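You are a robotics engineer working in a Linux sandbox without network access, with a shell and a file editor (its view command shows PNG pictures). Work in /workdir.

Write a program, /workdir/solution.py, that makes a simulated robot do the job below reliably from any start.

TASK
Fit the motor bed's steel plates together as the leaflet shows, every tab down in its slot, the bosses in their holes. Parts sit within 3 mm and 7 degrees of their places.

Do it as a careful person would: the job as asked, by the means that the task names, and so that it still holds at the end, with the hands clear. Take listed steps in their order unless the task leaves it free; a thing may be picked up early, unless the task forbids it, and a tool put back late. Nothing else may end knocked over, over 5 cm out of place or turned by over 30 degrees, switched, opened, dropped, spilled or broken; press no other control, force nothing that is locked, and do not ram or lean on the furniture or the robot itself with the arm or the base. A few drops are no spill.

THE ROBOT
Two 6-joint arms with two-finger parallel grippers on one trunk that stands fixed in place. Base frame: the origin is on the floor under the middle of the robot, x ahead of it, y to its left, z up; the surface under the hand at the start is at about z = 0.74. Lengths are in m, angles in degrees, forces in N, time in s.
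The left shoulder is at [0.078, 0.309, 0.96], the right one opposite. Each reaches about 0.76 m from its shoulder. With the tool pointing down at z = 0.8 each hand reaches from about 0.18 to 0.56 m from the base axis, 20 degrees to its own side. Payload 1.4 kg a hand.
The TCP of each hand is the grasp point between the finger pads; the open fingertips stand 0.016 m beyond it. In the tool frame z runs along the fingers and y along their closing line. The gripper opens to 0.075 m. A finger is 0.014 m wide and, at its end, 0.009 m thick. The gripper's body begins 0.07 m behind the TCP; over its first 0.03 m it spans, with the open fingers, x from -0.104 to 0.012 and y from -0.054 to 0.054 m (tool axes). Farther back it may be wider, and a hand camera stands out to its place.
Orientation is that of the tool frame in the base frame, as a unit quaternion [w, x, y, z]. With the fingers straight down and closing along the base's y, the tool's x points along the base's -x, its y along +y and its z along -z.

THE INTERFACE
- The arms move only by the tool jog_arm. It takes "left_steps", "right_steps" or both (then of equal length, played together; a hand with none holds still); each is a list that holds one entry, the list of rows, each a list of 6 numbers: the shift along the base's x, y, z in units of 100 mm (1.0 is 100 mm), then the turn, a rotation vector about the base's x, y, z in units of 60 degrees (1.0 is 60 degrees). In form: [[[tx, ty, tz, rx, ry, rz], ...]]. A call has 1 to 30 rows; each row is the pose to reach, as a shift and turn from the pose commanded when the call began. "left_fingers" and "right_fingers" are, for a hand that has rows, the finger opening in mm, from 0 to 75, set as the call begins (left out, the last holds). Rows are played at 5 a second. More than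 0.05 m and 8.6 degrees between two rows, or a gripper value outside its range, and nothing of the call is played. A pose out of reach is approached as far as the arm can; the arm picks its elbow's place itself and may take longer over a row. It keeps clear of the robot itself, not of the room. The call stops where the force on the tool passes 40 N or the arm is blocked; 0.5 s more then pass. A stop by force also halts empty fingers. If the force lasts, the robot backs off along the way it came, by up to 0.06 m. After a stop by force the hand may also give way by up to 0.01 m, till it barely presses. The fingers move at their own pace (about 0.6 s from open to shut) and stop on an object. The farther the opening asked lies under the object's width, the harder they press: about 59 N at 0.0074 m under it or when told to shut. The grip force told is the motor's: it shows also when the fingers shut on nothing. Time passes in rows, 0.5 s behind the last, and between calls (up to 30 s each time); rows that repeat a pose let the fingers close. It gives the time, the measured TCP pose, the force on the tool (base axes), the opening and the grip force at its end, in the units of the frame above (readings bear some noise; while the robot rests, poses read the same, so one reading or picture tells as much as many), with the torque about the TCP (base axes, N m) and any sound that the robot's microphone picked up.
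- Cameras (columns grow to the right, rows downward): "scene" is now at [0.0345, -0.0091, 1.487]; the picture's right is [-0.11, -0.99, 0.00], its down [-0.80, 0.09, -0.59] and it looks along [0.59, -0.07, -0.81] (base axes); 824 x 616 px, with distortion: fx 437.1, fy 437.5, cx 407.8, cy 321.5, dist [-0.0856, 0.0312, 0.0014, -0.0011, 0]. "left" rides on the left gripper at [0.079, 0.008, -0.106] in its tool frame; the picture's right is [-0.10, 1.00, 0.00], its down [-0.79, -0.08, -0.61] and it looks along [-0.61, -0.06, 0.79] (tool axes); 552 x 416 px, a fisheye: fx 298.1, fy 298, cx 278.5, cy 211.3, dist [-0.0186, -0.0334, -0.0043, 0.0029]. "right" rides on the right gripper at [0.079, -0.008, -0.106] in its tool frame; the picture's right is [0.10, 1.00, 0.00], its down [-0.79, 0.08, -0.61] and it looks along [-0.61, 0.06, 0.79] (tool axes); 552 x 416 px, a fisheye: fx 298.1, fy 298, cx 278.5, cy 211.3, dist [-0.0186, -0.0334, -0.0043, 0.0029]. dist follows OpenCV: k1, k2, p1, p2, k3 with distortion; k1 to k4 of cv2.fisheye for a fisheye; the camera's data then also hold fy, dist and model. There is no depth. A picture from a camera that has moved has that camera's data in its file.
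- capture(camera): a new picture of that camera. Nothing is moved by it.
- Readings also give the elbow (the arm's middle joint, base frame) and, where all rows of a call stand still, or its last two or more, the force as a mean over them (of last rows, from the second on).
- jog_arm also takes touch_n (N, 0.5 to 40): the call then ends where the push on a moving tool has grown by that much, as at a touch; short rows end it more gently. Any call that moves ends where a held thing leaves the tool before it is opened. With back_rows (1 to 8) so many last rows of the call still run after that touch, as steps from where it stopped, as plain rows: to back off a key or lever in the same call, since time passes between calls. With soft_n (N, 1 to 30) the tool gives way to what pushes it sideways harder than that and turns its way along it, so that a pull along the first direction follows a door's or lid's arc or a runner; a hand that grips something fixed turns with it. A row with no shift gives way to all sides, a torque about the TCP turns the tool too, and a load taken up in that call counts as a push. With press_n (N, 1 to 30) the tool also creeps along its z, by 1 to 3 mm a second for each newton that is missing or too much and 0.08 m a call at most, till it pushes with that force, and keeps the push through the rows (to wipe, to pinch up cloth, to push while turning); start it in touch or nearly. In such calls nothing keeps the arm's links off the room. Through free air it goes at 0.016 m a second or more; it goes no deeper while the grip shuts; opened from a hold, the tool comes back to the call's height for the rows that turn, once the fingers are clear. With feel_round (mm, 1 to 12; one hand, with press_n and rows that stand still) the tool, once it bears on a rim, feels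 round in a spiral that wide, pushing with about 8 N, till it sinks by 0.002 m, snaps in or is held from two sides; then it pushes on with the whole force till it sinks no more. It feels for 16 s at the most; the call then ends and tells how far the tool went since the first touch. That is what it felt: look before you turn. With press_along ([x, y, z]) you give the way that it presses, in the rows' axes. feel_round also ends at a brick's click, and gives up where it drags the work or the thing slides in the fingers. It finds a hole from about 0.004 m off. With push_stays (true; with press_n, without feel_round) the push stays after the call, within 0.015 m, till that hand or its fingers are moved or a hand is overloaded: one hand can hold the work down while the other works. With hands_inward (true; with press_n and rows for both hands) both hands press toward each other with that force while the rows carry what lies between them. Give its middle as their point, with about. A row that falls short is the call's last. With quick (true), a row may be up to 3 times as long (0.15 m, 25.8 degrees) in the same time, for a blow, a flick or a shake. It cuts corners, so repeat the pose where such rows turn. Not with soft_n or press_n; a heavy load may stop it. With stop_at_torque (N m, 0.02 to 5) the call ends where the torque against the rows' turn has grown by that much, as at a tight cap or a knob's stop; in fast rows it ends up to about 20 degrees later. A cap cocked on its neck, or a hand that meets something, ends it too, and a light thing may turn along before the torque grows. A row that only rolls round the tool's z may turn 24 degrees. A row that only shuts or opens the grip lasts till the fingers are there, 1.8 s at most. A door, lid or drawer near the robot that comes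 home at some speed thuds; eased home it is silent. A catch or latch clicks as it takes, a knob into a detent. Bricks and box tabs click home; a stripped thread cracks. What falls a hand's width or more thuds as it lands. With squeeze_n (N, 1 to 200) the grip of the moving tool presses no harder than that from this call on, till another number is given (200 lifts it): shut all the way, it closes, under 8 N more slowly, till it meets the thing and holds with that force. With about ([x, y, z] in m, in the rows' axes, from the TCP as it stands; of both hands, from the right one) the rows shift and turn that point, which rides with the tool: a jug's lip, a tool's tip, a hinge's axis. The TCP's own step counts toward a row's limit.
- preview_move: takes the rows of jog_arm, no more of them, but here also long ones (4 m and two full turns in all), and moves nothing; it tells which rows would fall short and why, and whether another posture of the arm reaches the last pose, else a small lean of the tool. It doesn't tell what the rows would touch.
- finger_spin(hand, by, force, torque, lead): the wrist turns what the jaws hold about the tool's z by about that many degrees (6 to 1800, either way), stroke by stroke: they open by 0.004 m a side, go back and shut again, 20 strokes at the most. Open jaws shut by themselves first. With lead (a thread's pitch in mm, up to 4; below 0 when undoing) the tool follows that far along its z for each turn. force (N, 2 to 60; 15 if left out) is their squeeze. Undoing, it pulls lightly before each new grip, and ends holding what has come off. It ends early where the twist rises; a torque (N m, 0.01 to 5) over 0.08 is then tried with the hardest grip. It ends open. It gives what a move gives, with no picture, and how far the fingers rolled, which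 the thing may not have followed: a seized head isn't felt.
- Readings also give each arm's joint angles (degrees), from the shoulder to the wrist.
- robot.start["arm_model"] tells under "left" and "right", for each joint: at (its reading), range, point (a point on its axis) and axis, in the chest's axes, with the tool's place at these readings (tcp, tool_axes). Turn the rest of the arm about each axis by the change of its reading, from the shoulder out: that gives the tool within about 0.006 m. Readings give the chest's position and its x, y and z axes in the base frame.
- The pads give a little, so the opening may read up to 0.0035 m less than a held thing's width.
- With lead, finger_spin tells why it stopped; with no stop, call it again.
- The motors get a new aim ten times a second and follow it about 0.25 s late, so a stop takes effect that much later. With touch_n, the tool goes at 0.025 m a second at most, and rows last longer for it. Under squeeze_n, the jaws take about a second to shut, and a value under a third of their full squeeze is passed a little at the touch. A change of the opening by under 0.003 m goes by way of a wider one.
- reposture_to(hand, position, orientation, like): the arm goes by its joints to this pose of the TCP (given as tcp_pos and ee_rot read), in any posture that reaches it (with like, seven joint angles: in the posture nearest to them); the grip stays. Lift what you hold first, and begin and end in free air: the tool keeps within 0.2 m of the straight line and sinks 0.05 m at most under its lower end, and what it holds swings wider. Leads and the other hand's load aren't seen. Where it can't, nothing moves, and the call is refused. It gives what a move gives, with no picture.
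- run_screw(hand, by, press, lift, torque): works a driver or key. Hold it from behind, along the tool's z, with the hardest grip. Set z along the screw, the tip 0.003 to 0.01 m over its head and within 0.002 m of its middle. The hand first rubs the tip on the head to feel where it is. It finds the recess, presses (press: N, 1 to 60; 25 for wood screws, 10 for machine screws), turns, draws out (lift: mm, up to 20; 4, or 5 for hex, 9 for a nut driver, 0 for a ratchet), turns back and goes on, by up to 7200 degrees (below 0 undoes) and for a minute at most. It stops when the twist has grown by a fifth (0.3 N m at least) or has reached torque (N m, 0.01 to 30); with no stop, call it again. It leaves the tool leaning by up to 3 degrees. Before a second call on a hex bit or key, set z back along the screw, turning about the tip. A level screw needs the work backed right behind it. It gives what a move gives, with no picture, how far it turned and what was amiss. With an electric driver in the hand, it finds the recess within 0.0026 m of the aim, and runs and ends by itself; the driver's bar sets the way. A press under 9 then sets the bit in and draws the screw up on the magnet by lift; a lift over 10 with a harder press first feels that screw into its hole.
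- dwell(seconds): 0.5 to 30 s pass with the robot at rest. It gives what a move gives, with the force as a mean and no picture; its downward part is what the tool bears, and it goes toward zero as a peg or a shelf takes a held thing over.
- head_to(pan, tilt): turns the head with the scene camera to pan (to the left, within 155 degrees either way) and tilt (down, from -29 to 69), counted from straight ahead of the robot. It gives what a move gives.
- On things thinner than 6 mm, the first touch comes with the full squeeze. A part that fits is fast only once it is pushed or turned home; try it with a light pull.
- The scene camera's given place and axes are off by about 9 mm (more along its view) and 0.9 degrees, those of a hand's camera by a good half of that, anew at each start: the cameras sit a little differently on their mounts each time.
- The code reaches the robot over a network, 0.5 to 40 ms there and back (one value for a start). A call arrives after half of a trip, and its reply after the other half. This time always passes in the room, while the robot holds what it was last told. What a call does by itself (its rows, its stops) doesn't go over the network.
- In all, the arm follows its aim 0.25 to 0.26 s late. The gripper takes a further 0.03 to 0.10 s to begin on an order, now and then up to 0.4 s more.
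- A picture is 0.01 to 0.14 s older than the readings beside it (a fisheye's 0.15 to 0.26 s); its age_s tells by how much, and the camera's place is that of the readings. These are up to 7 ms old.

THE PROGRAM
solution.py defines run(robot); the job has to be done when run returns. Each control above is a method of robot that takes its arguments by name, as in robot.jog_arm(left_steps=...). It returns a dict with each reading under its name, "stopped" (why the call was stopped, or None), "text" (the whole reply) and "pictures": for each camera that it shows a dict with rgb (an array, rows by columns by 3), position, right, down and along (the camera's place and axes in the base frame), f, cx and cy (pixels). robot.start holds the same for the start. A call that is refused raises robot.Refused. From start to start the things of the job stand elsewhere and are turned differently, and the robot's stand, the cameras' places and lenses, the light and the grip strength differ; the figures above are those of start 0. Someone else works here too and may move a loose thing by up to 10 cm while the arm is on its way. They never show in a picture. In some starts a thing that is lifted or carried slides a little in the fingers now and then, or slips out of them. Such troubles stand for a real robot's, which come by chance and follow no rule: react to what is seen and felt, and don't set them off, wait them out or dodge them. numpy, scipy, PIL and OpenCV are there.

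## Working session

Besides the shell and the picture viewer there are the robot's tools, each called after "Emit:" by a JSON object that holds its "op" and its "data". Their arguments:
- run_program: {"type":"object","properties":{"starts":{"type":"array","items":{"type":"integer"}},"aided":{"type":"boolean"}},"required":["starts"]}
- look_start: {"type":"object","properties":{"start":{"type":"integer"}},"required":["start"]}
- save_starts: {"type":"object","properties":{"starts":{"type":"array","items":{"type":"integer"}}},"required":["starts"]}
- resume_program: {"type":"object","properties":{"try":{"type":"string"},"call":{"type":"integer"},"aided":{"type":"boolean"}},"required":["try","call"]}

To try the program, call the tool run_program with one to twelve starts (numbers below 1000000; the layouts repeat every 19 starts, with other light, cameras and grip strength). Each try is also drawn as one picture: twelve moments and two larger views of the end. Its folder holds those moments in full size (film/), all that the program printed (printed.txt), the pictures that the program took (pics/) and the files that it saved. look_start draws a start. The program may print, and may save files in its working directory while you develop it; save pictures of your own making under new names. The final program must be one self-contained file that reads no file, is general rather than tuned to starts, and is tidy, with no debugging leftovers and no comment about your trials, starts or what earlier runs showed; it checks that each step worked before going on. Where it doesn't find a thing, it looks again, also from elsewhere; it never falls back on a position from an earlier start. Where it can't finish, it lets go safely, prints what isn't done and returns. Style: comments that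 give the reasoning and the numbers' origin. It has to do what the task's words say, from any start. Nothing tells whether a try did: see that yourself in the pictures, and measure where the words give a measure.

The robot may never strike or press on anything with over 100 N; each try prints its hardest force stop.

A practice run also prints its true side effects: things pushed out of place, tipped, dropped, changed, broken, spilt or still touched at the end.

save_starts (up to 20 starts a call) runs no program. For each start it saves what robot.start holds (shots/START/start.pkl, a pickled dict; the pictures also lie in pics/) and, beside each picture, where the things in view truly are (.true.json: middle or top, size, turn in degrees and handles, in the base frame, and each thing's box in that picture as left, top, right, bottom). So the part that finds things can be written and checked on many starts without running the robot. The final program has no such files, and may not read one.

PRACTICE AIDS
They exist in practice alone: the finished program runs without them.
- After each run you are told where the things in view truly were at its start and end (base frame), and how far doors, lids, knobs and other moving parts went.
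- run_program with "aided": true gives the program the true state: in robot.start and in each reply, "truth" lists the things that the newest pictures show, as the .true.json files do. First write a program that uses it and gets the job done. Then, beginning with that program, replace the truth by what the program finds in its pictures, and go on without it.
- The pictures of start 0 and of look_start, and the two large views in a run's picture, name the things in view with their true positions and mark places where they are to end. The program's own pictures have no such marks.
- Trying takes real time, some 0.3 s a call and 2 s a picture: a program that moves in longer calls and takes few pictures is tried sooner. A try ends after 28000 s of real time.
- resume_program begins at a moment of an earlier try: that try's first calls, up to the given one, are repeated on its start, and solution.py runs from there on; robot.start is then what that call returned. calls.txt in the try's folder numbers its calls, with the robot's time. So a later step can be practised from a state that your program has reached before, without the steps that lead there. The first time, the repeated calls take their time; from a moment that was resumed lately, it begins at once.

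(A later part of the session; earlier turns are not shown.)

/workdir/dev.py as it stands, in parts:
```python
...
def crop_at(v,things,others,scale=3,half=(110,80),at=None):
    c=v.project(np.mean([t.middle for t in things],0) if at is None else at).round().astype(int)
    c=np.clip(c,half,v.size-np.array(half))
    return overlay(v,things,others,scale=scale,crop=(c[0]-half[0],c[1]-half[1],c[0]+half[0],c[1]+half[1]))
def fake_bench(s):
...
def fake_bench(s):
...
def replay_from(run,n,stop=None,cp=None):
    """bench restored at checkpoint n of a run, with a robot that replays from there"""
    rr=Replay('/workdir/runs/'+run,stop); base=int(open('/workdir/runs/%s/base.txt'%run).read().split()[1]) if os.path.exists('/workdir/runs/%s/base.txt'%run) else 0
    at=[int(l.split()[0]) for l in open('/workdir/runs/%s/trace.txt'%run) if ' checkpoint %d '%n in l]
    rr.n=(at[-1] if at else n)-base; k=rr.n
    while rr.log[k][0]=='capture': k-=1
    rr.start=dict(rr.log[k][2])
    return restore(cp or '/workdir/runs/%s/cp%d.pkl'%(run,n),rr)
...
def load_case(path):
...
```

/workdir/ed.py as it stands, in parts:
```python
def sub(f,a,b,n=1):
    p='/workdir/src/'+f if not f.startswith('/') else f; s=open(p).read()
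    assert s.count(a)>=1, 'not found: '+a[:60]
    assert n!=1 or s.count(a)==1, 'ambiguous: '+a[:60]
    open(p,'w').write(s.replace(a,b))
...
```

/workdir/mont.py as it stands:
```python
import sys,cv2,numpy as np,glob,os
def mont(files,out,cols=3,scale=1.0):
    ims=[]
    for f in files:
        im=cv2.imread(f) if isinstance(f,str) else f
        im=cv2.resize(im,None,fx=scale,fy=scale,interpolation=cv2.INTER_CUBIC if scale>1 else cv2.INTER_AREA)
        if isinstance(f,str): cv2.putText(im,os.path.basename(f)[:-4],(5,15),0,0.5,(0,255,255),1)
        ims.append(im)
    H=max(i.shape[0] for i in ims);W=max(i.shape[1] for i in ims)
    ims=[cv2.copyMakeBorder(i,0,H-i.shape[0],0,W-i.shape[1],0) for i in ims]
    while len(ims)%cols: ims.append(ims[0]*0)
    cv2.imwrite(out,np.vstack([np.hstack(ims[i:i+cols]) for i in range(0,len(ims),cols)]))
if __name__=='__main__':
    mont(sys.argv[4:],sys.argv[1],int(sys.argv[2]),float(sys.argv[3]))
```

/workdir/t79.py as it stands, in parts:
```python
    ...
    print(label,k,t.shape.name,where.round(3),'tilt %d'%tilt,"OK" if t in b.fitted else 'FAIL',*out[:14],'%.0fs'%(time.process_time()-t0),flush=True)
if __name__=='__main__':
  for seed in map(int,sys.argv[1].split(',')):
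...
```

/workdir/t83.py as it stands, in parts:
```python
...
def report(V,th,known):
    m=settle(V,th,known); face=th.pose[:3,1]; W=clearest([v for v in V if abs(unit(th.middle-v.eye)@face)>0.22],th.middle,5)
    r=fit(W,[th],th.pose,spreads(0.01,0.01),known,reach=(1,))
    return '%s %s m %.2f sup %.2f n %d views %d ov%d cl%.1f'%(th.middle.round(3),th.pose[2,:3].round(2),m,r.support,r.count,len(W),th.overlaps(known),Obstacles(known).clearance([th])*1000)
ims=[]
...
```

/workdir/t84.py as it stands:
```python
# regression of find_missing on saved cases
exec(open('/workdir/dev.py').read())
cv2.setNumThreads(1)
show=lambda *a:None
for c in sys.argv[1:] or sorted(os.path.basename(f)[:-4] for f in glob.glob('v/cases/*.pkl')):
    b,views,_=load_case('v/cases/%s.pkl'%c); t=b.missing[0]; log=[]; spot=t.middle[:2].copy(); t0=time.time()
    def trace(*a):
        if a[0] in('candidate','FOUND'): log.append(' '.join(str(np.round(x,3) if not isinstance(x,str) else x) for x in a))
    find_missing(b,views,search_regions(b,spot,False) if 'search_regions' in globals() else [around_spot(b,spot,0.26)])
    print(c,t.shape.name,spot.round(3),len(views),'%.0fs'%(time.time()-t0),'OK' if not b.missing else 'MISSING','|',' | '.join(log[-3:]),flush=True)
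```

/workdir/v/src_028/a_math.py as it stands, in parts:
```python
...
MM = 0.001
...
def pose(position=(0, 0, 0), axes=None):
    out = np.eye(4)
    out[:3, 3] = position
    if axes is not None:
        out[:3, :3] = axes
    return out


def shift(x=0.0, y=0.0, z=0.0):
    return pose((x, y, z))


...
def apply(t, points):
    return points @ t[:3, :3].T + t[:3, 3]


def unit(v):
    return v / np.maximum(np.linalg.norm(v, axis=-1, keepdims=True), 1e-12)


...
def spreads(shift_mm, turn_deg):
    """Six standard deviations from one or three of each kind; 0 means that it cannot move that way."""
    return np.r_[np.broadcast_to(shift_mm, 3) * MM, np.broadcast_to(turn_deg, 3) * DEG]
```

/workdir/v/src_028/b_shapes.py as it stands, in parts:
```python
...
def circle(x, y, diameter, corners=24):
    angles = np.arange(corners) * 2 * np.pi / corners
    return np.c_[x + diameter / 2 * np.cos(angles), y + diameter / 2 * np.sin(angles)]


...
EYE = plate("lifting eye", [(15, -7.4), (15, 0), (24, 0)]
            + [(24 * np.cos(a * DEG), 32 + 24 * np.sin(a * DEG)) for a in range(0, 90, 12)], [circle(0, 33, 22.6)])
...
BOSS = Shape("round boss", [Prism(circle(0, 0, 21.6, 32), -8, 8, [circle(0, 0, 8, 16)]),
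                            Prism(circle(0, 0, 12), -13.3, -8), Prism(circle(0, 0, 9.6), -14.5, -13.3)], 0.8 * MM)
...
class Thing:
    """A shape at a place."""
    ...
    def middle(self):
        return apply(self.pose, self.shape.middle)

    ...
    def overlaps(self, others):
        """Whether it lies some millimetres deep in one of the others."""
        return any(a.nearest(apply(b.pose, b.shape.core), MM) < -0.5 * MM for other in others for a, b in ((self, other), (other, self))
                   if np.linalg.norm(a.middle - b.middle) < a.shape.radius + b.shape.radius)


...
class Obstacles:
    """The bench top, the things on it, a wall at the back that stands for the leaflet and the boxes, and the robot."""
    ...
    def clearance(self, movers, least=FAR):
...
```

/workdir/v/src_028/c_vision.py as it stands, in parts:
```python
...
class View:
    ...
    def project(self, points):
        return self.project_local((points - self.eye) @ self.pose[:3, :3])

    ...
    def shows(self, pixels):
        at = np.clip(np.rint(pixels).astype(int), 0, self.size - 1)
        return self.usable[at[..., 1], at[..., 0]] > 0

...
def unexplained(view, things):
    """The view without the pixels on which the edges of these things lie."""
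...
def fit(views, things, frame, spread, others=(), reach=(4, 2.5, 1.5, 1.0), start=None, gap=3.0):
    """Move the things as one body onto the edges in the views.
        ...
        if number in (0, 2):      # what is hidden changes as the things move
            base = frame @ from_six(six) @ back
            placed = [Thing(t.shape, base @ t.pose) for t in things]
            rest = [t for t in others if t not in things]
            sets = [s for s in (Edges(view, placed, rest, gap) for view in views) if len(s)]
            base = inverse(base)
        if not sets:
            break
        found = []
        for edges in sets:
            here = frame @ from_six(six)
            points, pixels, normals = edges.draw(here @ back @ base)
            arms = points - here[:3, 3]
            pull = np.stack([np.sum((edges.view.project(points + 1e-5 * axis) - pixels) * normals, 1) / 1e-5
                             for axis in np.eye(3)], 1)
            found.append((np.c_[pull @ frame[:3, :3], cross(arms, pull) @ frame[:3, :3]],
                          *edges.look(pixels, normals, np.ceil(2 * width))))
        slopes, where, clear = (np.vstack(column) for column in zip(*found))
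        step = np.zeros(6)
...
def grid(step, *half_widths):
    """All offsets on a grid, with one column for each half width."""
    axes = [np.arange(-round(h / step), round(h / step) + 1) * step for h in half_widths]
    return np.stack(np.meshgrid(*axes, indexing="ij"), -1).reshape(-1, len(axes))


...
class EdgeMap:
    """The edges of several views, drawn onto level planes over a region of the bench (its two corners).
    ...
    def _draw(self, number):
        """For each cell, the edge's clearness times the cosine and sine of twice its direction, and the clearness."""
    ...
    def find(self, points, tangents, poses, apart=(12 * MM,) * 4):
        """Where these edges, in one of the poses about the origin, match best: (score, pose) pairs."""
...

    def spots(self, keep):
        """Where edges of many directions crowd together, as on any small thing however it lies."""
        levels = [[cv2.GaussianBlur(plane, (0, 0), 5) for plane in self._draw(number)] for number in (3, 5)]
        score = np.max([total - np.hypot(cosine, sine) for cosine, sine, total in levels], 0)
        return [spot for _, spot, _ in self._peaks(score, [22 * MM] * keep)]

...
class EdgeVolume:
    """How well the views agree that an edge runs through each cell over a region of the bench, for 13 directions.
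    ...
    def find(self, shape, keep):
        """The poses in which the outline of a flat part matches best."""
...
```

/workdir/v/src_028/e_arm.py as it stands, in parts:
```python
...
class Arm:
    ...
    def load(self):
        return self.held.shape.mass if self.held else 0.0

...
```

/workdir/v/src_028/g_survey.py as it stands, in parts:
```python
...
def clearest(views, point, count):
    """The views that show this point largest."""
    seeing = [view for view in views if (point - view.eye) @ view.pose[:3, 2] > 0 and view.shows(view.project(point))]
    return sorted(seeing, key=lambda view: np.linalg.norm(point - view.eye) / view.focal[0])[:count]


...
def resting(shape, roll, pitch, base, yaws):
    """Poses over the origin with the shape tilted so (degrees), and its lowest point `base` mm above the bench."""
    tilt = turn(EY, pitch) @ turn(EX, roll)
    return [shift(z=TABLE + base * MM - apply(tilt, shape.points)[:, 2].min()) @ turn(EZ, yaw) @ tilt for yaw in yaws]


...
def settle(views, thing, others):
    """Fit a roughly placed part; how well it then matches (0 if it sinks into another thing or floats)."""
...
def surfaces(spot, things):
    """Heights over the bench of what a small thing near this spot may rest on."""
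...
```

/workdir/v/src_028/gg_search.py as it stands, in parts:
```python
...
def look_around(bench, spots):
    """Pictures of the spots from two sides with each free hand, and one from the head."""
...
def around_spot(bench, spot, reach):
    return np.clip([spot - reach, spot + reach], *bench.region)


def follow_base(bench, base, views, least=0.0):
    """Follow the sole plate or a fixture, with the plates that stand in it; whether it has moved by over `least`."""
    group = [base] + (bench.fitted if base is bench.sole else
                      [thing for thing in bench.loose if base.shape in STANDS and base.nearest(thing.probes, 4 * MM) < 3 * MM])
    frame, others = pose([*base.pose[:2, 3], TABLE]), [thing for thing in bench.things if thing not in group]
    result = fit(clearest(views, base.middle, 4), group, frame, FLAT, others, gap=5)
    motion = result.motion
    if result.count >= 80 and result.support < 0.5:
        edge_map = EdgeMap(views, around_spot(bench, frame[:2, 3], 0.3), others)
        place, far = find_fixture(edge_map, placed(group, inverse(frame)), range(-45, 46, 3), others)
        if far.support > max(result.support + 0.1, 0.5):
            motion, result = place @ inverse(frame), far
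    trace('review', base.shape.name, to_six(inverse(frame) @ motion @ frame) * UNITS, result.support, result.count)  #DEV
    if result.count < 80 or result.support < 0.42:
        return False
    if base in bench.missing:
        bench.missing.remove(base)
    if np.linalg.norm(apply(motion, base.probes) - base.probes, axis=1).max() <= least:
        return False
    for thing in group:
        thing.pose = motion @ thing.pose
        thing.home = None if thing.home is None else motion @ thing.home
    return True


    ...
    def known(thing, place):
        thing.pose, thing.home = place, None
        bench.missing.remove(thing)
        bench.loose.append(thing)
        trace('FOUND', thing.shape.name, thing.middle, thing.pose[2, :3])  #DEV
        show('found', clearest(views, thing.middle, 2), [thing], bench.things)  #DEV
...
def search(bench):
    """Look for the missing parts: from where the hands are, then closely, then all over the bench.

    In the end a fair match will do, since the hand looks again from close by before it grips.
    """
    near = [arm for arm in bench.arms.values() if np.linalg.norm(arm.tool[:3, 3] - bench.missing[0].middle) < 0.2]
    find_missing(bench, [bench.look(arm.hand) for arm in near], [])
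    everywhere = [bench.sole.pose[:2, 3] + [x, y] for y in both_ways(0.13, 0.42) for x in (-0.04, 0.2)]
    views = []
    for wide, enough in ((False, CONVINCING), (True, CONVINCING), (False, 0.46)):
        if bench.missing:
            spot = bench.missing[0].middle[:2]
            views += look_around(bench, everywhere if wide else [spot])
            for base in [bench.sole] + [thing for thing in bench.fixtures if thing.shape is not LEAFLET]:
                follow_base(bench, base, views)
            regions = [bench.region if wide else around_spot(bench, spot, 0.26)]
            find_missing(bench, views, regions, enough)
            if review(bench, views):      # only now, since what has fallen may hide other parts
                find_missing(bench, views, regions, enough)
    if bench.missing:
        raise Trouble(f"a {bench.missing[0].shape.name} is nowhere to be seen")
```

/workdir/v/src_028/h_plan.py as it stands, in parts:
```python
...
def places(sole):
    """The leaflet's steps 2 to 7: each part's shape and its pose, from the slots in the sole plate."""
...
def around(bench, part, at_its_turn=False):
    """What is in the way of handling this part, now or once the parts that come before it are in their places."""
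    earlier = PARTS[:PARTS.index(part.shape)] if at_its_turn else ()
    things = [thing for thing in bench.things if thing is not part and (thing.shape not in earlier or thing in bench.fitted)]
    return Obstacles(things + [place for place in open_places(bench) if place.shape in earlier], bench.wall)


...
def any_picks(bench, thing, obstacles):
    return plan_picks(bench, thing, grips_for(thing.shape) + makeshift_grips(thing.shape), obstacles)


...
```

```bash
cd /workdir && cat > /tmp/e.py <<'EOF'
from ed import *
sub('g_survey.py','''    seeing = [view for view in views if (point - view.eye) @ view.pose[:3, 2] > 0 and view.shows(view.project(point))]
''','''    seeing = [view for view in views
              if (point - view.eye) @ view.pose[:3, 2] > 0 and view.shows(view.project(point) + grid(5, 10, 10)).any()]
''')
sub('c_vision.py','''    def spots(self, keep):
        """Where edges of many directions crowd together, as on any small thing however it lies."""
        levels = [[cv2.GaussianBlur(plane, (0, 0), 5) for plane in self._draw(number)] for number in (3, 5)]
''','''    def spots(self, keep, *heights):
        """Where edges of many directions crowd together at these heights, as on any small thing however it lies."""
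        levels = [[cv2.GaussianBlur(plane, (0, 0), 5) for plane in self._draw(height / self.STEP)] for height in heights]
''')
sub('g_survey.py','''    found = []
    for spot in EdgeMap(views, region, known).spots(count + 9):
''','''    found, edge_map = [], EdgeMap(views, region, known)
    # One that has fallen may also lie on top of the ribs and rails, some 70 mm up.
    high = [spot for spot in edge_map.spots(4, 80 * MM) if surfaces(spot, known).max() > 50 * MM]
    for spot in high + edge_map.spots(count + 9, 12 * MM, 20 * MM):
''')
sub('gg_search.py','''def follow_base(''','''def search_regions(bench, thing, wide):
    """What falls mostly stays within 7 cm, and in so small a region there is less to mistake for it."""
    spot = thing.middle[:2]
    return [around_spot(bench, spot, 0.07 + thing.shape.radius), bench.region if wide else around_spot(bench, spot, 0.26)]


def follow_base(''')
sub('gg_search.py','''            regions = [bench.region if wide else around_spot(bench, spot, 0.26)]
''','''            regions = search_regions(bench, first, wide)
''')
sub('gg_search.py','''            spot = bench.missing[0].middle[:2]
            views += look_around(bench, everywhere if wide else [spot])
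''','''            first = bench.missing[0]
            views += look_around(bench, everywhere if wide else [first.middle[:2]])
''')
EOF
PYTHONPATH=. python3 /tmp/e.py; sed -i 's/search_regions(b,spot,False)/search_regions(b,t,False)/' t84.py
(python3 t84.py 025_66_54 025_66_78 025_67_90 027_72_436 027_73_109 027_77_297 027_81_390 > /tmp/a.txt 2>&1 &) ; python3 t84.py 028_31_340 028_31_510 028_4_570 028_8_223 028_8_427; cat /tmp/a.txt
```

```text
028_31_340 lifting eye [ 0.36 -0.17] 5 8s OK | candidate lifting eye [ 0.35 -0.17  0.75] [0.03 0.96 0.27] 0.745 | FOUND lifting eye [ 0.35 -0.17  0.75] [0.03 0.96 0.27]
028_31_510 lifting eye [0.45 0.34] 4 13s MISSING | candidate lifting eye [0.51 0.35 0.77] [0.09 0.57 0.82] 0.3 | candidate lifting eye [0.63 0.54 0.76] [0.01 0.81 0.58] 0.422
028_4_570 round boss [0.48 0.06] 5 3s OK | candidate round boss [0.49 0.02 0.82] [-1.   -0.01  0.02] 0.739 | FOUND round boss [0.49 0.02 0.82] [-1.   -0.01  0.02]
028_8_223 sloped end rib [ 0.41 -0.01] 5 9s OK | candidate sloped end rib [0.43 0.02 0.81] [-0.56 -0.1   0.82] 0.727 | FOUND sloped end rib [0.43 0.02 0.81] [-0.56 -0.1   0.82]
028_8_427 lifting eye [0.36 0.11] 5 8s OK | candidate lifting eye [0.36 0.07 0.82] [-0.77 -0.07  0.63] 0.758 | FOUND lifting eye [0.36 0.07 0.82] [-0.77 -0.07  0.63]
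025_66_54 round boss [0.42 0.04] 5 6s OK | candidate round boss [0.44 0.09 0.76] [-0.02  0.   -1.  ] 0.794 | FOUND round boss [0.44 0.09 0.76] [-0.02  0.   -1.  ]
025_66_78 round boss [0.41 0.11] 5 11s OK | candidate round boss [0.35 0.21 0.75] [-1. -0. -0.] 0.716 | FOUND round boss [0.35 0.21 0.75] [-1. -0. -0.]
```

```bash
cd /workdir && cat > /tmp/t.py <<'EOF'
exec(open('/workdir/dev.py').read())
cv2.setNumThreads(1)
def report(V,th,known):
    m=settle(V,th,known); face=th.pose[:3,1]; W=clearest([v for v in V if abs(unit(th.middle-v.eye)@face)>0.22],th.middle,5)
    r=fit(W,[th],th.pose,spreads(0.01,0.01),known,reach=(1,))
    return '%s %s m %.2f sup %.2f n %d views %d ov%d cl%.1f'%(th.middle.round(3),th.pose[2,:3].round(2),m,r.support,r.count,len(W),th.overlaps(known),Obstacles(known).clearance([th])*1000)
b,views,_=load_case('v/cases/028_31_510.pkl'); t=b.missing[0]; known=b.things; V=[unexplained(v,known) for v in views]; p=np.array((0.495,0.33,0.772))
vol=EdgeVolume(V,search_regions(b,t,False)[0]); R=[Thing(EYE,pl) for pl in vol.find(EYE,10)]
for th in R: print('  ',report(V,th,known))
th=max(R,key=lambda th:settle(V,Thing(EYE,th.pose),known))
W=(clearest(views,p,5)*5)[:4]
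cv2.imwrite('v/m.jpg',np.vstack([np.hstack([crop_at(v,x,known,4,(45,45),at=p) for v in W]) for x in ([],[th])]))
print([ (k.shape.name,k.middle.round(3)) for k in known if np.linalg.norm(k.middle-p)<0.15], EYE.box)
EOF
python3 /tmp/t.py; cat /tmp/a.txt | tail -5
```

```text
   [0.51 0.36 0.77] [ 0.03  0.59 -0.81] m 0.00 sup 0.30 n 140 views 2 ov0 cl4.0
   [0.51 0.35 0.77] [-0.16  0.57 -0.81] m 0.24 sup 0.25 n 139 views 2 ov0 cl2.1
   [0.51 0.35 0.77] [0.09 0.57 0.82] m 0.30 sup 0.28 n 117 views 2 ov0 cl-1.0
   [0.51 0.35 0.77] [0.26 0.63 0.73] m 0.00 sup 0.23 n 121 views 2 ov0 cl3.1
   [0.51 0.36 0.78] [-0.14  0.63 -0.76] m 0.00 sup 0.27 n 140 views 2 ov0 cl4.7
   [0.5  0.35 0.78] [-0.01  0.59  0.81] m 0.00 sup 0.27 n 134 views 2 ov0 cl3.4
   [0.5  0.35 0.78] [0.15 0.6  0.79] m 0.00 sup 0.25 n 130 views 2 ov0 cl3.0
   [0.5  0.35 0.78] [0.24 0.59 0.77] m 0.00 sup 0.27 n 135 views 2 ov0 cl5.3
   [0.51 0.36 0.77] [0.27 0.57 0.77] m 0.23 sup 0.25 n 126 views 2 ov0 cl1.9
   [0.5  0.35 0.78] [0.38 0.6  0.7 ] m 0.23 sup 0.26 n 133 views 2 ov0 cl1.9
[('short plate stand', array([0.41, 0.3 , 0.75]))] [[-0.02 -0.   -0.01]
 [ 0.02  0.    0.06]]
025_66_54 round boss [0.42 0.04] 5 6s OK | candidate round boss [0.44 0.09 0.76] [-0.02  0.   -1.  ] 0.794 | FOUND round boss [0.44 0.09 0.76] [-0.02  0.   -1.  ]
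025_66_78 round boss [0.41 0.11] 5 11s OK | candidate round boss [0.35 0.21 0.75] [-1. -0. -0.] 0.716 | FOUND round boss [0.35 0.21 0.75] [-1. -0. -0.]
025_67_90 round boss [ 0.38 -0.23] 5 39s OK | candidate round boss [ 0.48 -0.16  0.75] [-0.75  0.02  0.66] 0.395 | candidate round boss [ 0.27 -0.17  0.75] [-1.   -0.   -0.01] 0.626 | FOUND round boss [ 0.27 -0.17  0.75] [-1.   -0.   -0.01]
```

View /workdir/v/m.jpg

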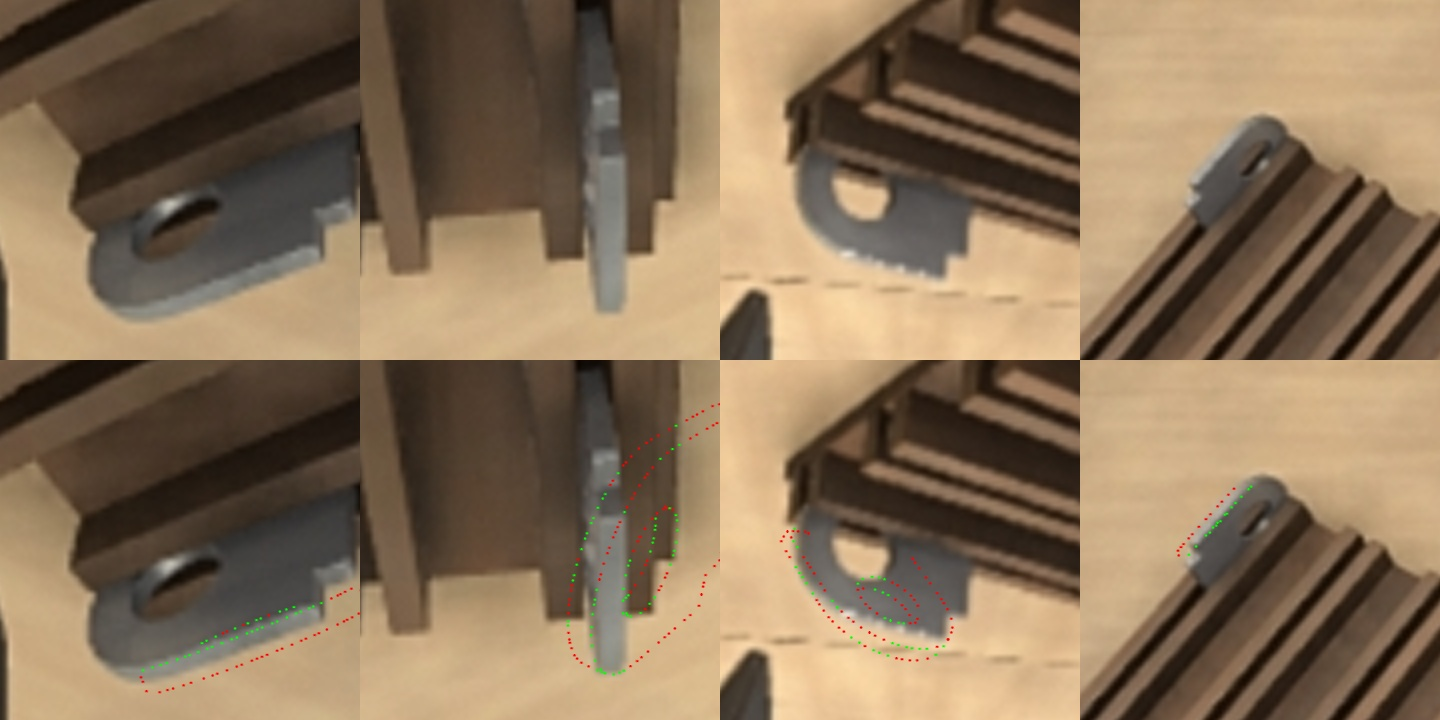

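```bash
cd /workdir && cat tr.sh; ./tr.sh 028_start17 690 760 | cut -c1-170 | head -70; cat /tmp/a.txt | tail -4; ls runs/028_start17/ | tail -30 | tr '\n' ' '
```

```text
#!/bin/bash
# brief trace: tr.sh run [from] [to]
grep -E "STAGED|TAKE|PUT|NUDGE|DRAG|PASS|TROUBLE|LOSE|FOUND|FITTED|candidate|stuck|drawn|END|Error|^[0-9]+ \(" runs/$1/trace.txt | awk -v a=${2:-0} -v b=${3:-99999} '$1>=a && $1<=b' | cut -c1-170
691 STAGED DROP round boss 0.58 [0.558 0.081 0.881]
693 TROUBLE the round boss slipped out of the fingers
693 LOSE round boss [0.516 0.068 0.891]
708 candidate round boss [0.589 0.081 0.751] [-0.02 -0.01 -1.00] 0.61
708 FOUND round boss [0.589 0.081 0.751] [-0.02 -0.01 -1.00]
708 TROUBLE the round boss cannot be taken as it lies
708 LOSE round boss [0.589 0.081 0.751]
721 FOUND round boss [0.589 0.081 0.751] [0.01 0.04 -1.00]
721 TROUBLE the round boss cannot be taken as it lies
721 LOSE round boss [0.589 0.081 0.751]
734 FOUND round boss [0.589 0.081 0.751] [0.06 -0.01 -1.00]
734 TROUBLE the round boss cannot be taken as it lies
734 LOSE round boss [0.589 0.081 0.751]
747 FOUND round boss [0.589 0.081 0.751] [0.06 -0.00 -1.00]
747 TROUBLE the round boss cannot be taken as it lies
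747 LOSE round boss [0.589 0.081 0.751]
760 FOUND round boss [0.589 0.081 0.751] [0.08 -0.04 -1.00]
760 TROUBLE the round boss cannot be taken as it lies
760 LOSE round boss [0.589 0.081 0.751]
025_67_90 round boss [ 0.38 -0.23] 5 39s OK | candidate round boss [ 0.48 -0.16  0.75] [-0.75  0.02  0.66] 0.395 | candidate round boss [ 0.27 -0.17  0.75] [-1.   -0.   -0.01] 0.626 | FOUND round boss [ 0.27 -0.17  0.75] [-1.   -0.   -0.01]
027_72_436 round boss [ 0.45 -0.39] 3 5s OK | candidate round boss [ 0.47 -0.36  0.75] [-0.06 -0.02 -1.  ] 0.686 | FOUND round boss [ 0.47 -0.36  0.75] [-0.06 -0.02 -1.  ]
027_73_109 top rail [ 0.7  -0.03] 5 3s OK | candidate top rail [ 0.69 -0.01  0.74] [-0. -0.  1.] 0.796 | FOUND top rail [ 0.69 -0.01  0.74] [-0. -0.  1.]
027_77_297 lifting eye [ 0.42 -0.15] 5 9s OK | candidate lifting eye [ 0.42 -0.15  0.77] [-0.07  0.77  0.64] 0.733 | FOUND lifting eye [ 0.42 -0.15  0.77] [-0.07  0.77  0.64]
s0760_found.jpg s0760_found.pkl s0773_found.jpg s0773_found.pkl s0786_found.jpg s0786_found.pkl s0799_found.jpg s0799_found.pkl s0812_found.jpg s0812_found.pkl s0825_found.jpg s0825_found.pkl s0838_found.jpg s0838_found.pkl s0851_found.jpg s0851_found.pkl s0864_found.jpg s0864_found.pkl s0877_found.jpg s0877_found.pkl s0890_found.jpg s0890_found.pkl s0903_found.jpg s0903_found.pkl s0916_found.jpg s0916_found.pkl s0929_found.jpg s0929_found.pkl solution.py trace.txt 
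```

```bash
cd /workdir && cat > t85.py <<'EOF'
# plan view of a checkpoint and the options for a part:  run cp
exec(open('/workdir/dev.py').read())
cv2.setNumThreads(1)
def plan_view(b,path='v/m.jpg',mark=()):
    S=1400; im=np.full((int(0.62*S),int(1.1*S),3),255,np.uint8)
    px=lambda p:np.c_[(0.55-p[:,1])*S,(0.84-p[:,0])*S].round().astype(np.int32)
    for t in sorted(b.things,key=lambda t:t.middle[2]):
        for p in px(apply(t.pose,t.shape.points)): cv2.circle(im,tuple(p.tolist()),0,(0,0,255) if t in b.loose else (0,130,0) if t in b.fitted else (90,90,90),-1)
    for x in np.arange(0.3,0.81,0.1): cv2.putText(im,'%.1f'%x,(2,int((0.84-x)*S)),0,0.5,(0,0,0))
    for y in np.arange(-0.5,0.51,0.1): cv2.putText(im,'%.1f'%y,(int((0.55-y)*S),12),0,0.5,(0,0,0))
    cv2.imwrite(path,im)
if __name__=='__main__' and len(sys.argv)>2:
    b=replay_from(sys.argv[1],int(sys.argv[2])); plan_view(b)
    print([(t.shape.name,t.middle.round(3),t.pose[2,:3].round(2),t.moves,t.balks) for t in b.loose],len(b.fitted),[t.shape.name for t in b.missing],b.wall)
EOF
ls runs/028_start17/cp*.pkl | tr '\n' ' ' | tail -c 600; python3 t85.py 028_start17 708
```

```text
618.pkl runs/028_start17/cp648.pkl runs/028_start17/cp680.pkl runs/028_start17/cp693.pkl runs/028_start17/cp70.pkl runs/028_start17/cp707.pkl runs/028_start17/cp720.pkl runs/028_start17/cp733.pkl runs/028_start17/cp746.pkl runs/028_start17/cp759.pkl runs/028_start17/cp772.pkl runs/028_start17/cp785.pkl runs/028_start17/cp798.pkl runs/028_start17/cp811.pkl runs/028_start17/cp824.pkl runs/028_start17/cp837.pkl runs/028_start17/cp850.pkl runs/028_start17/cp863.pkl runs/028_start17/cp876.pkl runs/028_start17/cp88.pkl runs/028_start17/cp889.pkl runs/028_start17/cp902.pkl runs/028_start17/cp915.pkl Traceback (most recent call last):
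  File "/workdir/t85.py", line 13, in <module>
    b=replay_from(sys.argv[1],int(sys.argv[2])); plan_view(b)
  File "<string>", line 118, in replay_from
  File "<string>", line 74, in restore
FileNotFoundError: [Errno 2] No such file or directory: '/workdir/runs/028_start17/cp708.pkl'
```

View /workdir/v/m.jpg

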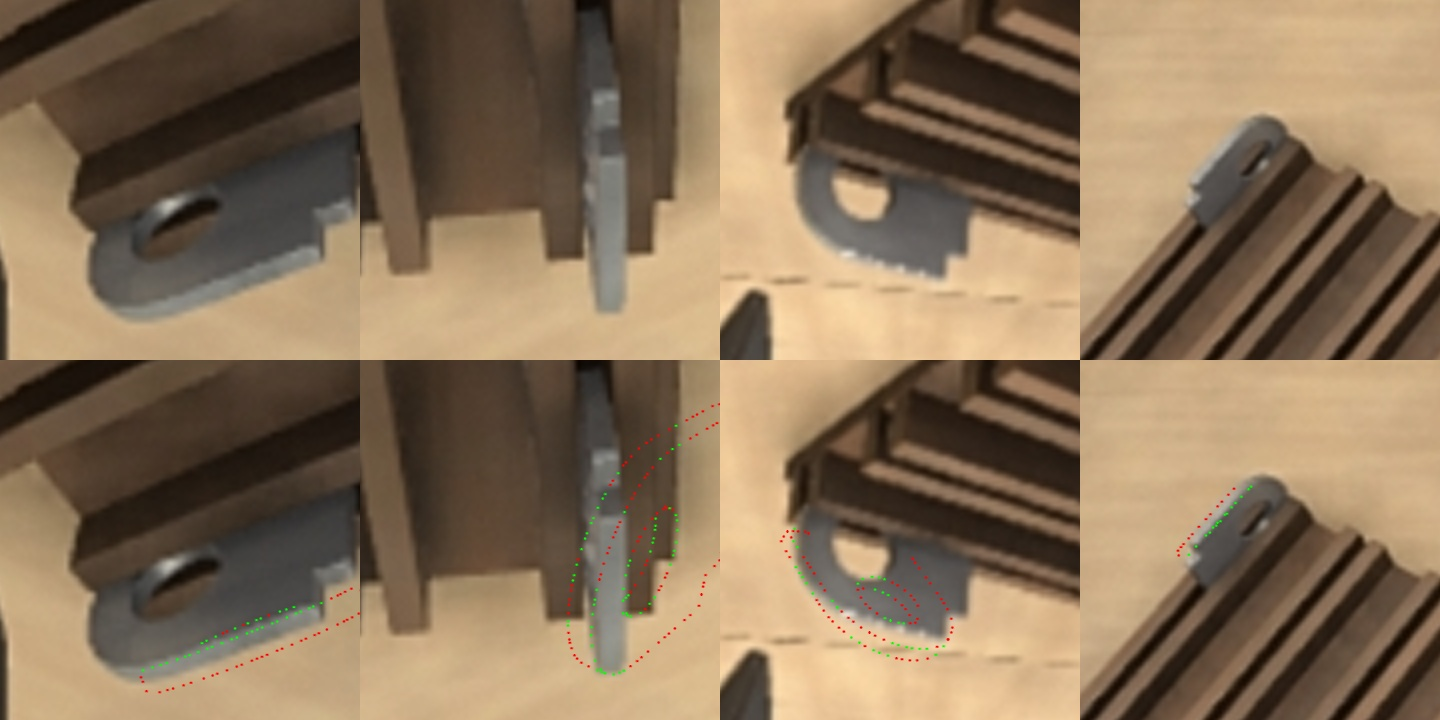

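```bash
cd /workdir && python3 t85.py 028_start17 707; cat src/f_bench.py | sed -n 1,224p
```

```text
[] 13 ['round boss'] 0.8480465560669713


# --------------------------------------------------------------------------------------
# The bench: what is known to be where, and looking and moving about on it.
# --------------------------------------------------------------------------------------

TALLEST = TABLE + 0.085           # the plates in their stands, and the finished work, are a little lower than this


def note(*words):
    print(*words, flush=True)


def other(hand):
    return HANDS[hand == "left"]


def viewpoint(hand, target, yaw, pitch, distance, roll=0.0, aside=0.0):
    """The tool's pose from which the target shows 17 degrees above the picture's middle, clear of the fingers."""
    camera = pose(axes=tool_axes(yaw, pitch, roll)) @ MOUNT[hand]
    sight = camera[:3, :3] @ rotation(EY * aside * DEG) @ rotation(EX * 17 * DEG) @ EZ
    return pose(target - sight * distance, camera[:3, :3]) @ inverse(MOUNT[hand])


class Bench:
    """The sole plate, where the first scene picture puts it, is the measure of all places."""

    def __init__(self, robot):
        self.link = Link(robot)
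        self.arms = {hand: Arm(self.link, hand) for hand in HANDS}
        self.sole = None
        self.fitted = []          # parts that are in their places
        self.loose = []           # parts that are not
        self.missing = []         # parts that have to be looked for
        self.fixtures = []        # the leaflet, the stands, the rest and the block
        self.floor = TALLEST      # while it is not known what stands where, the arms stay above this
        self.wall = 0.72
        self.scene_error = np.eye(4)

    @property
    def things(self):
        return ([self.sole] if self.sole else []) + self.fitted + self.loose + self.fixtures

    @property
    def region(self):
        """Two corners of the part of the bench that the arms work on. It ends about 5 cm in front of the sole plate."""
        return np.array([(self.edge - 0.04, -0.66), (self.wall, 0.66)])

    @property
    def edge(self):
        """Nothing is brought nearer to the bench's front edge than the sole plate lies."""
        return self.sole.probes[:, 0].min()

    def holder(self, thing):
        return next((arm for arm in self.arms.values() if arm.held is thing), None)

    def obstacles(self, arm):
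        """All that this arm and its load must keep clear of."""
        things = [thing for thing in self.things if thing is not arm.held]
        return Obstacles(things, self.wall, self.floor, self.arms[other(arm.hand)].things())

    # ---- moving ----

    def clearance(self, arm, angles, obstacles, opening=None):
        things = arm.things(angles, opening)
        del things[4]             # the upper arm is always near the deck that it stands on, and near nothing else
        if arm.held:
            things.append(Thing(arm.held.shape, things[2].pose @ arm.grip))
        own = own_gap(arm.hand, angles)   # this one is known exactly, so 25 mm of it are as good as any
        return min(obstacles.clearance(things), own if own < 25 * MM else np.inf)

    def route(self, arm, goal, opening=None, rooms=(8 * MM,)):
        """Postures to go through, by the joints, to reach the goal with the first of these rooms that can be had."""
        obstacles, start = self.obstacles(arm), arm.goal
        ends = [(arm.tool_at(end)[:3, 3], self.clearance(arm, end, obstacles, opening) - 2 * MM) for end in (start, goal)]

        def clear(angles, room):  # an end may be tight; the room has to grow with the distance from it
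            at = arm.tool_at(angles)[:3, 3]
            need = min(room, *(gap + 0.12 * np.linalg.norm(at - end) for end, gap in ends))
            return self.clearance(arm, angles, obstacles, opening) >= need

        def lifted(angles, up, back):
            angles = arm.angles_for(shift(z=up) @ arm.tool_at(angles) @ shift(z=-back))
            return np.clip(angles, LOWEST + np.array([3, 3, 14, 3, 3, 3]) * DEG, HIGHEST - 3 * DEG)
        detours = [[]]
        for by in ((0.04, 0), (0.1, 0), (0.05, 0.08)):
            first, last = lifted(start, *by), lifted(goal, *by)
            detours += [[first], [last], [first, last], [first, lifted((first + last) / 2, 0.05, 0), last]]
        detours.append([first, self.parking(arm), last])
        for room, vias in itertools.product(rooms, detours):
            stops = [start, *vias, goal]
            if all(clear(angles, room) for a, b in zip(stops, stops[1:]) for angles in arm.between(a, b, 20 * MM, 6)):
                return stops[1:]
        return None

    def travel(self, arm, goal, fingers=None):
        if not arm.aim_known:
            arm.renew_aim()
        stops = self.route(arm, goal, fingers, (35 * MM, 20 * MM, 8 * MM))
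        if stops is None:
            raise Trouble(f"no clear way for the {arm.hand} arm")
        step = 30 * MM if arm.held else 40 * MM
        path = [angles for a, b in zip([arm.goal] + stops, stops) for angles in arm.between(a, b, step, 6.5, ease=True)]
        arm.drift = np.zeros(6)
        # The last rows stand still, as a hand's picture is a quarter of a second old when it comes.
        arm.follow(path + [goal] * 2, fingers=fingers)
        arm.learn_lag(0.2)

    def parking(self, arm):
        side = 1 if arm.hand == "left" else -1
        return backward(arm.hand, pose((0.22, side * 0.55, 0.96), tool_axes(side * 30, -10)))

    def park(self, *arms):
        """Put these arms aside. An empty hand that is in the way of one of them goes first."""
        for arm in arms:
            if np.abs(arm.goal - self.parking(arm)).max() > DEG:
                second = self.arms[other(arm.hand)]
                if not second.held and not self.route(arm, self.parking(arm)):
                    self.travel(second, self.parking(second))
                self.travel(arm, self.parking(arm))

    # ---- looking ----

    def register(self, view, spread):
        """Correct the camera's pose by the sole plate and what is fitted on it; the fit, if they show well enough."""
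        anchors, frame = [self.sole] + self.fitted, pose(view.eye)
        edges = Edges(view, anchors, self.things)
        if len(edges) < 100:
            return None
        middle = edges.points.mean(0)
        doubt = np.linalg.norm(spread[:3]) + np.linalg.norm(spread[3:]) * np.linalg.norm(middle - view.eye)
        result = fit([view], anchors, frame, spread, self.things) if doubt < 6 * MM else None
        if result is None or result.support < 0.5:
            wide = np.clip(1.5 * doubt, 10 * MM, 56 * MM)
            turns = [0] + both_ways(3, 6) if doubt > 12 * MM else [0]
            depths = [0] + both_ways(0.012) if doubt > 12 * MM else [0]
            motions = [about(middle, turn(EZ, a)) @ pose(unit(middle - view.eye) * d) for a in turns for d in depths]
            starts = scan([edges], motions, grid(2 * MM, wide, wide) @ view.pose[:3, :2].T, 2.0)
            result = best_fit([view], anchors, frame, np.maximum(spread, spreads(2, 0.4)), self.things, starts,
                              reach=(6, 4, 2.5, 1.5, 1, 1))
        if result.support < 0.4 or result.count < 80:
            return None
        view.pose = inverse(result.motion) @ view.pose
        return result

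    def look(self, camera):
        """A new picture, with the camera's pose as well as it can be known."""
        view = View(self.link.picture(camera))
        view.blockers = [thing for hand in HANDS if hand != camera for thing in self.arms[hand].things()]
        if camera == "scene":
            view.pose = view.told @ self.scene_error
            view.anchored = self.sole is not None and self.register(view, spreads(1, 0.15)) is not None
            return view
        arm = self.arms[camera]
        calibration = arm.calibration
        state = (arm.angles, arm.side, arm.load)
        view.pose, slopes = calibration.camera(*state)
        blank_own_hand(view, calibration.mount, arm.opening)
        arm.newest_view = view
        spread = 1.5 * np.sqrt(np.diag(slopes @ calibration.covariance @ slopes.T) + calibration.SCATTER ** 2)
        if arm.held:
            arm.held.pose = view.pose @ inverse(calibration.mount) @ arm.grip
        result = self.register(view, spread)
        view.anchored = result is not None
        if view.anchored and np.all(np.diag(result.covariance) < spreads(1.0, 0.25) ** 2):
            calibration.learn(state, view.pose, result.covariance)
        tool = view.pose @ inverse(calibration.mount)
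        arm.drift = difference(tool, calibration.tool(*state)[0])
        if arm.held:
            arm.held.pose = tool @ arm.grip
        return view

    def look_at(self, arm, target, yaw, pitch, roll=0.0):
        """A picture of the target from about this side, as near as is safe; none if the arm cannot get there."""
        obstacles = self.obstacles(arm)
        options = itertools.product((0.26, 0.3, 0.34, 0.38), (0, -10, -20, -30))
        for distance, more in sorted(options, key=lambda option: option[0] - 0.005 * option[1]):
            goal = arm.angles_for(viewpoint(arm.hand, target, yaw, pitch + more, distance, roll))
            if leeway(goal) > 4 and self.clearance(arm, goal, obstacles, WIDE) >= 25 * MM and self.route(arm, goal, WIDE):
                try:
                    self.travel(arm, goal, fingers=WIDE)
                except Trouble as trouble:
                    note(trouble)
                    break
                return [self.look(arm.hand)]
        return []

    def find_sole(self):
        for pan, tilt in ((0, 58), (12, 50), (-12, 64)):
            self.link.call("head_to", pan=pan, tilt=tilt)
            view = self.look("scene")
            level = shift(z=TABLE + 8 * MM)
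            turns = [turn(EZ, a) @ level for a in range(-90, 90, 3)]
            fits = []
            edge_map = EdgeMap([view], ((0.16, -0.45), (0.8, 0.45)))
            for _, place in edge_map.find(*top_edges([Thing(SOLE, np.eye(4))], 200), turns):
                sole = Thing(SOLE, place)
                # The camera is off by about 9 mm and 0.9 degrees; seen from the plate, that is a tilt and a lift.
                result = fit([view], [sole], place, spreads((5, 5, 12), (0.9, 0.9, 3)), reach=(5, 4, 2.5, 1.5, 1, 1))
                fits.append((result.evidence, result.support, result.motion @ place))
            _, support, seen = max(fits, key=lambda entry: entry[0])
            if support > 0.4:
                spot = view.on_level(view.project(seen[:3, 3]), level[2, 3])
                self.sole = Thing(SOLE, pose(spot) @ turn(EZ, heading(seen[:3, 0])))
                view.pose = self.sole.pose @ inverse(seen) @ view.pose
                self.scene_error = inverse(view.told) @ view.pose
                return view
        raise Trouble("the sole plate is not to be seen")

    def calibrate(self, arm):
        """Look at the sole plate from postures like those of the work. The pictures also serve the survey."""
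        side = 1 if arm.hand == "right" else -1
        middle, views, first = self.sole.pose[:3, 3], [], self.link.robot.start["pictures"][arm.hand]
        arm.calibration.mount = find_mount(arm.hand, [first], arm.opening)
        # Shift of the aim from the plate's middle (ahead, outward), then yaw, pitch and roll in degrees.
        for number, (ahead, outward, yaw, pitch, roll) in enumerate((
                (0, 0, 35, -10, 0), (-0.03, 0, 100, -5, 10), (0.08, -0.05, 60, -40, -10), (0.18, 0, 25, -35, 0),
                (0.25, 0.05, 20, -5, 0), (0.2, 0.22, 10, -15, 0), (0, 0.06, -15, -5, -12), (0, 0.2, 0, -15, 10), (0, 0.26, 70, -25, 0))):
            views += self.look_at(arm, middle + [ahead, -side * outward, 0], side * yaw, pitch, side * roll)
            if number == 3:       # against several backgrounds the fingers show best
                arm.calibration.mount = find_mount(arm.hand, [first] + [view.picture for view in views], arm.opening)
                arm.calibration.solve()
        self.park(arm)
        return views
```

View /workdir/v/m.jpg

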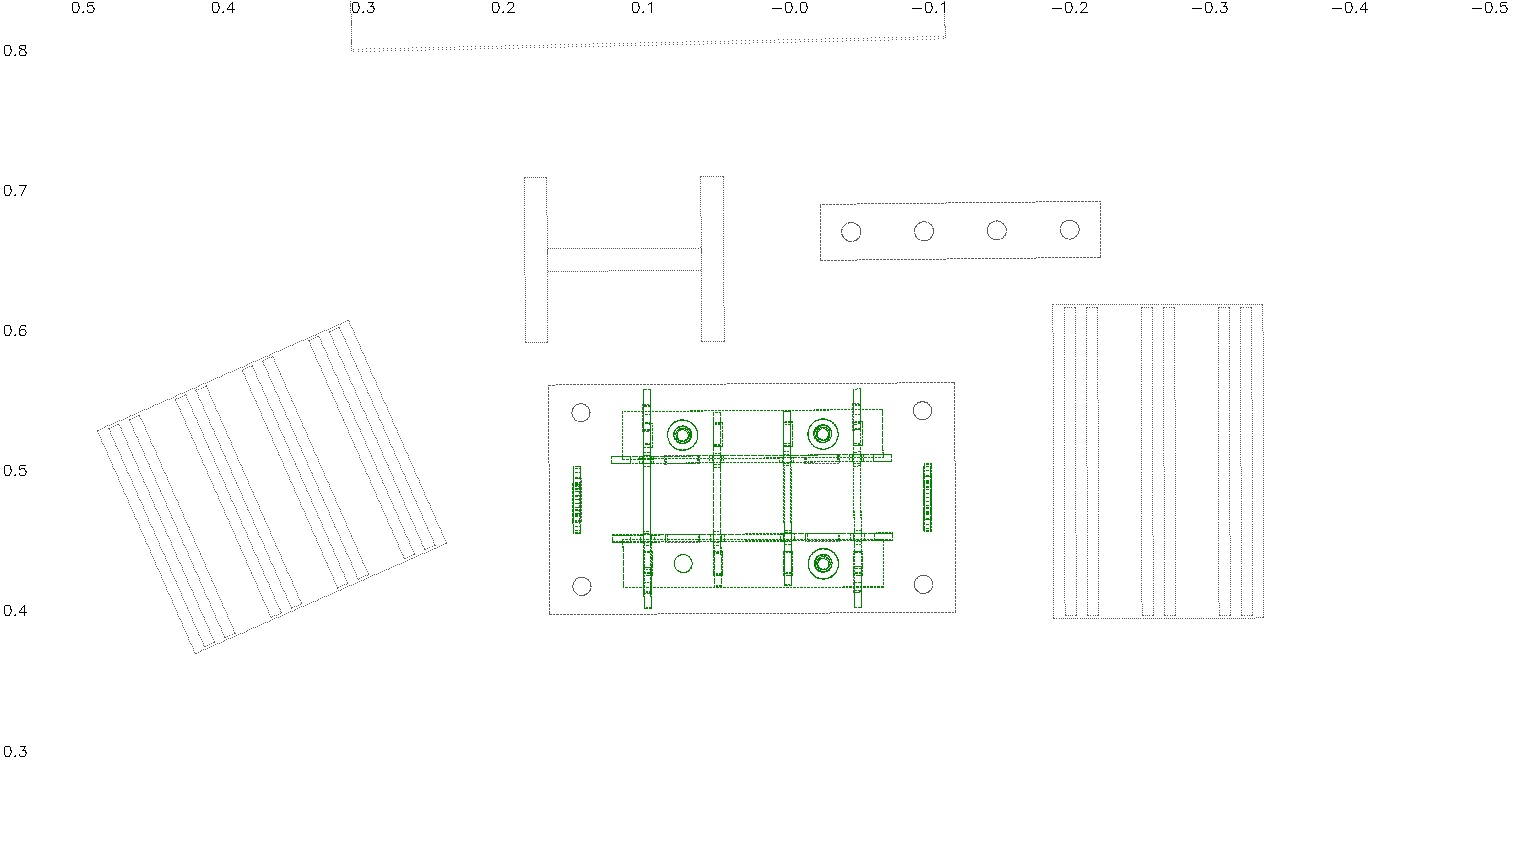

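```bash
cd /workdir && cat > t86.py <<'EOF'
# which spots round the finished work allow a pick of a fallen boss
exec(open('/workdir/dev.py').read())
cv2.setNumThreads(1)
trace=lambda *a:None
def finished(s):
    b=fake_bench(s); b.fitted=places(b.sole)[:-1]; b.loose=[]; return b
rng=np.random.default_rng(0)
if __name__=='__main__':
  for s in map(int,sys.argv[1:]):
    b=finished(s); c=b.sole.pose[:2,3]; print('layout',s,c.round(3)); t0=time.time()
    for dx in (0.17,0.14,0.12,0.1,0.075,-0.075,-0.1):
        row=[]
        for dy in (0.16,0.1,0.04,-0.02,-0.1,-0.16):
            cell=''
            for tilt in (0,90,180):
                spot=c+[dx,dy]; h=surfaces(spot,b.things)[0]
                th=Thing(BOSS,shift(*spot)@resting(BOSS,0,tilt,h/MM,[rng.uniform(0,360)])[0])
                if th.overlaps(b.things): cell+=' - '; continue
                b.loose=[th]; p=any_picks(b,th,around(b,th)); b.loose=[]
                cell+='%3.0f'%p[0].cost if p else '  X'
            row.append(cell)
        print('%6.3f'%dx,' |'.join(row),flush=True)
    print(time.time()-t0)
EOF
(python3 t86.py 17 4 > /tmp/a.txt 2>&1 &); python3 t86.py 6 8; cat /tmp/a.txt; python3 - <<'EOF'
exec(open('/workdir/dev.py').read())
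print([known[0][1][:2,3].round(2).tolist() for known in (pickle.load(open('/workdir/v/all%d.pkl'%s,'rb')) for s in range(19))])
EOF
```

```text
layout 6 [ 0.43 -0.03]
 0.170  -  -  -  |  0  1  2 | -   5 -  |  1  2  3 | -  -  -  |  0  1  3
 0.140  -  -  -  |  0  4  3 | -  -  -  |  0  4  3 |  0  4  3 |  0  2  3
 0.120  -  -  -  |  0  2  3 | -  -  -  |  1  2  3 |  0  2  2 |  0  2  2
 0.100   0  6  3 |  0  4  6 | 10 10  X |  1  5 10 |  0  3  5 |  0  4  2
 0.075   0  3  2 |  0  1  2 |  X  X  X |  X  X  X |  0  4  2 | -0  5  2
Still running in the background as job /tmp/bash_jobs.1000/3137a5ba2bed (pid 4976).
```

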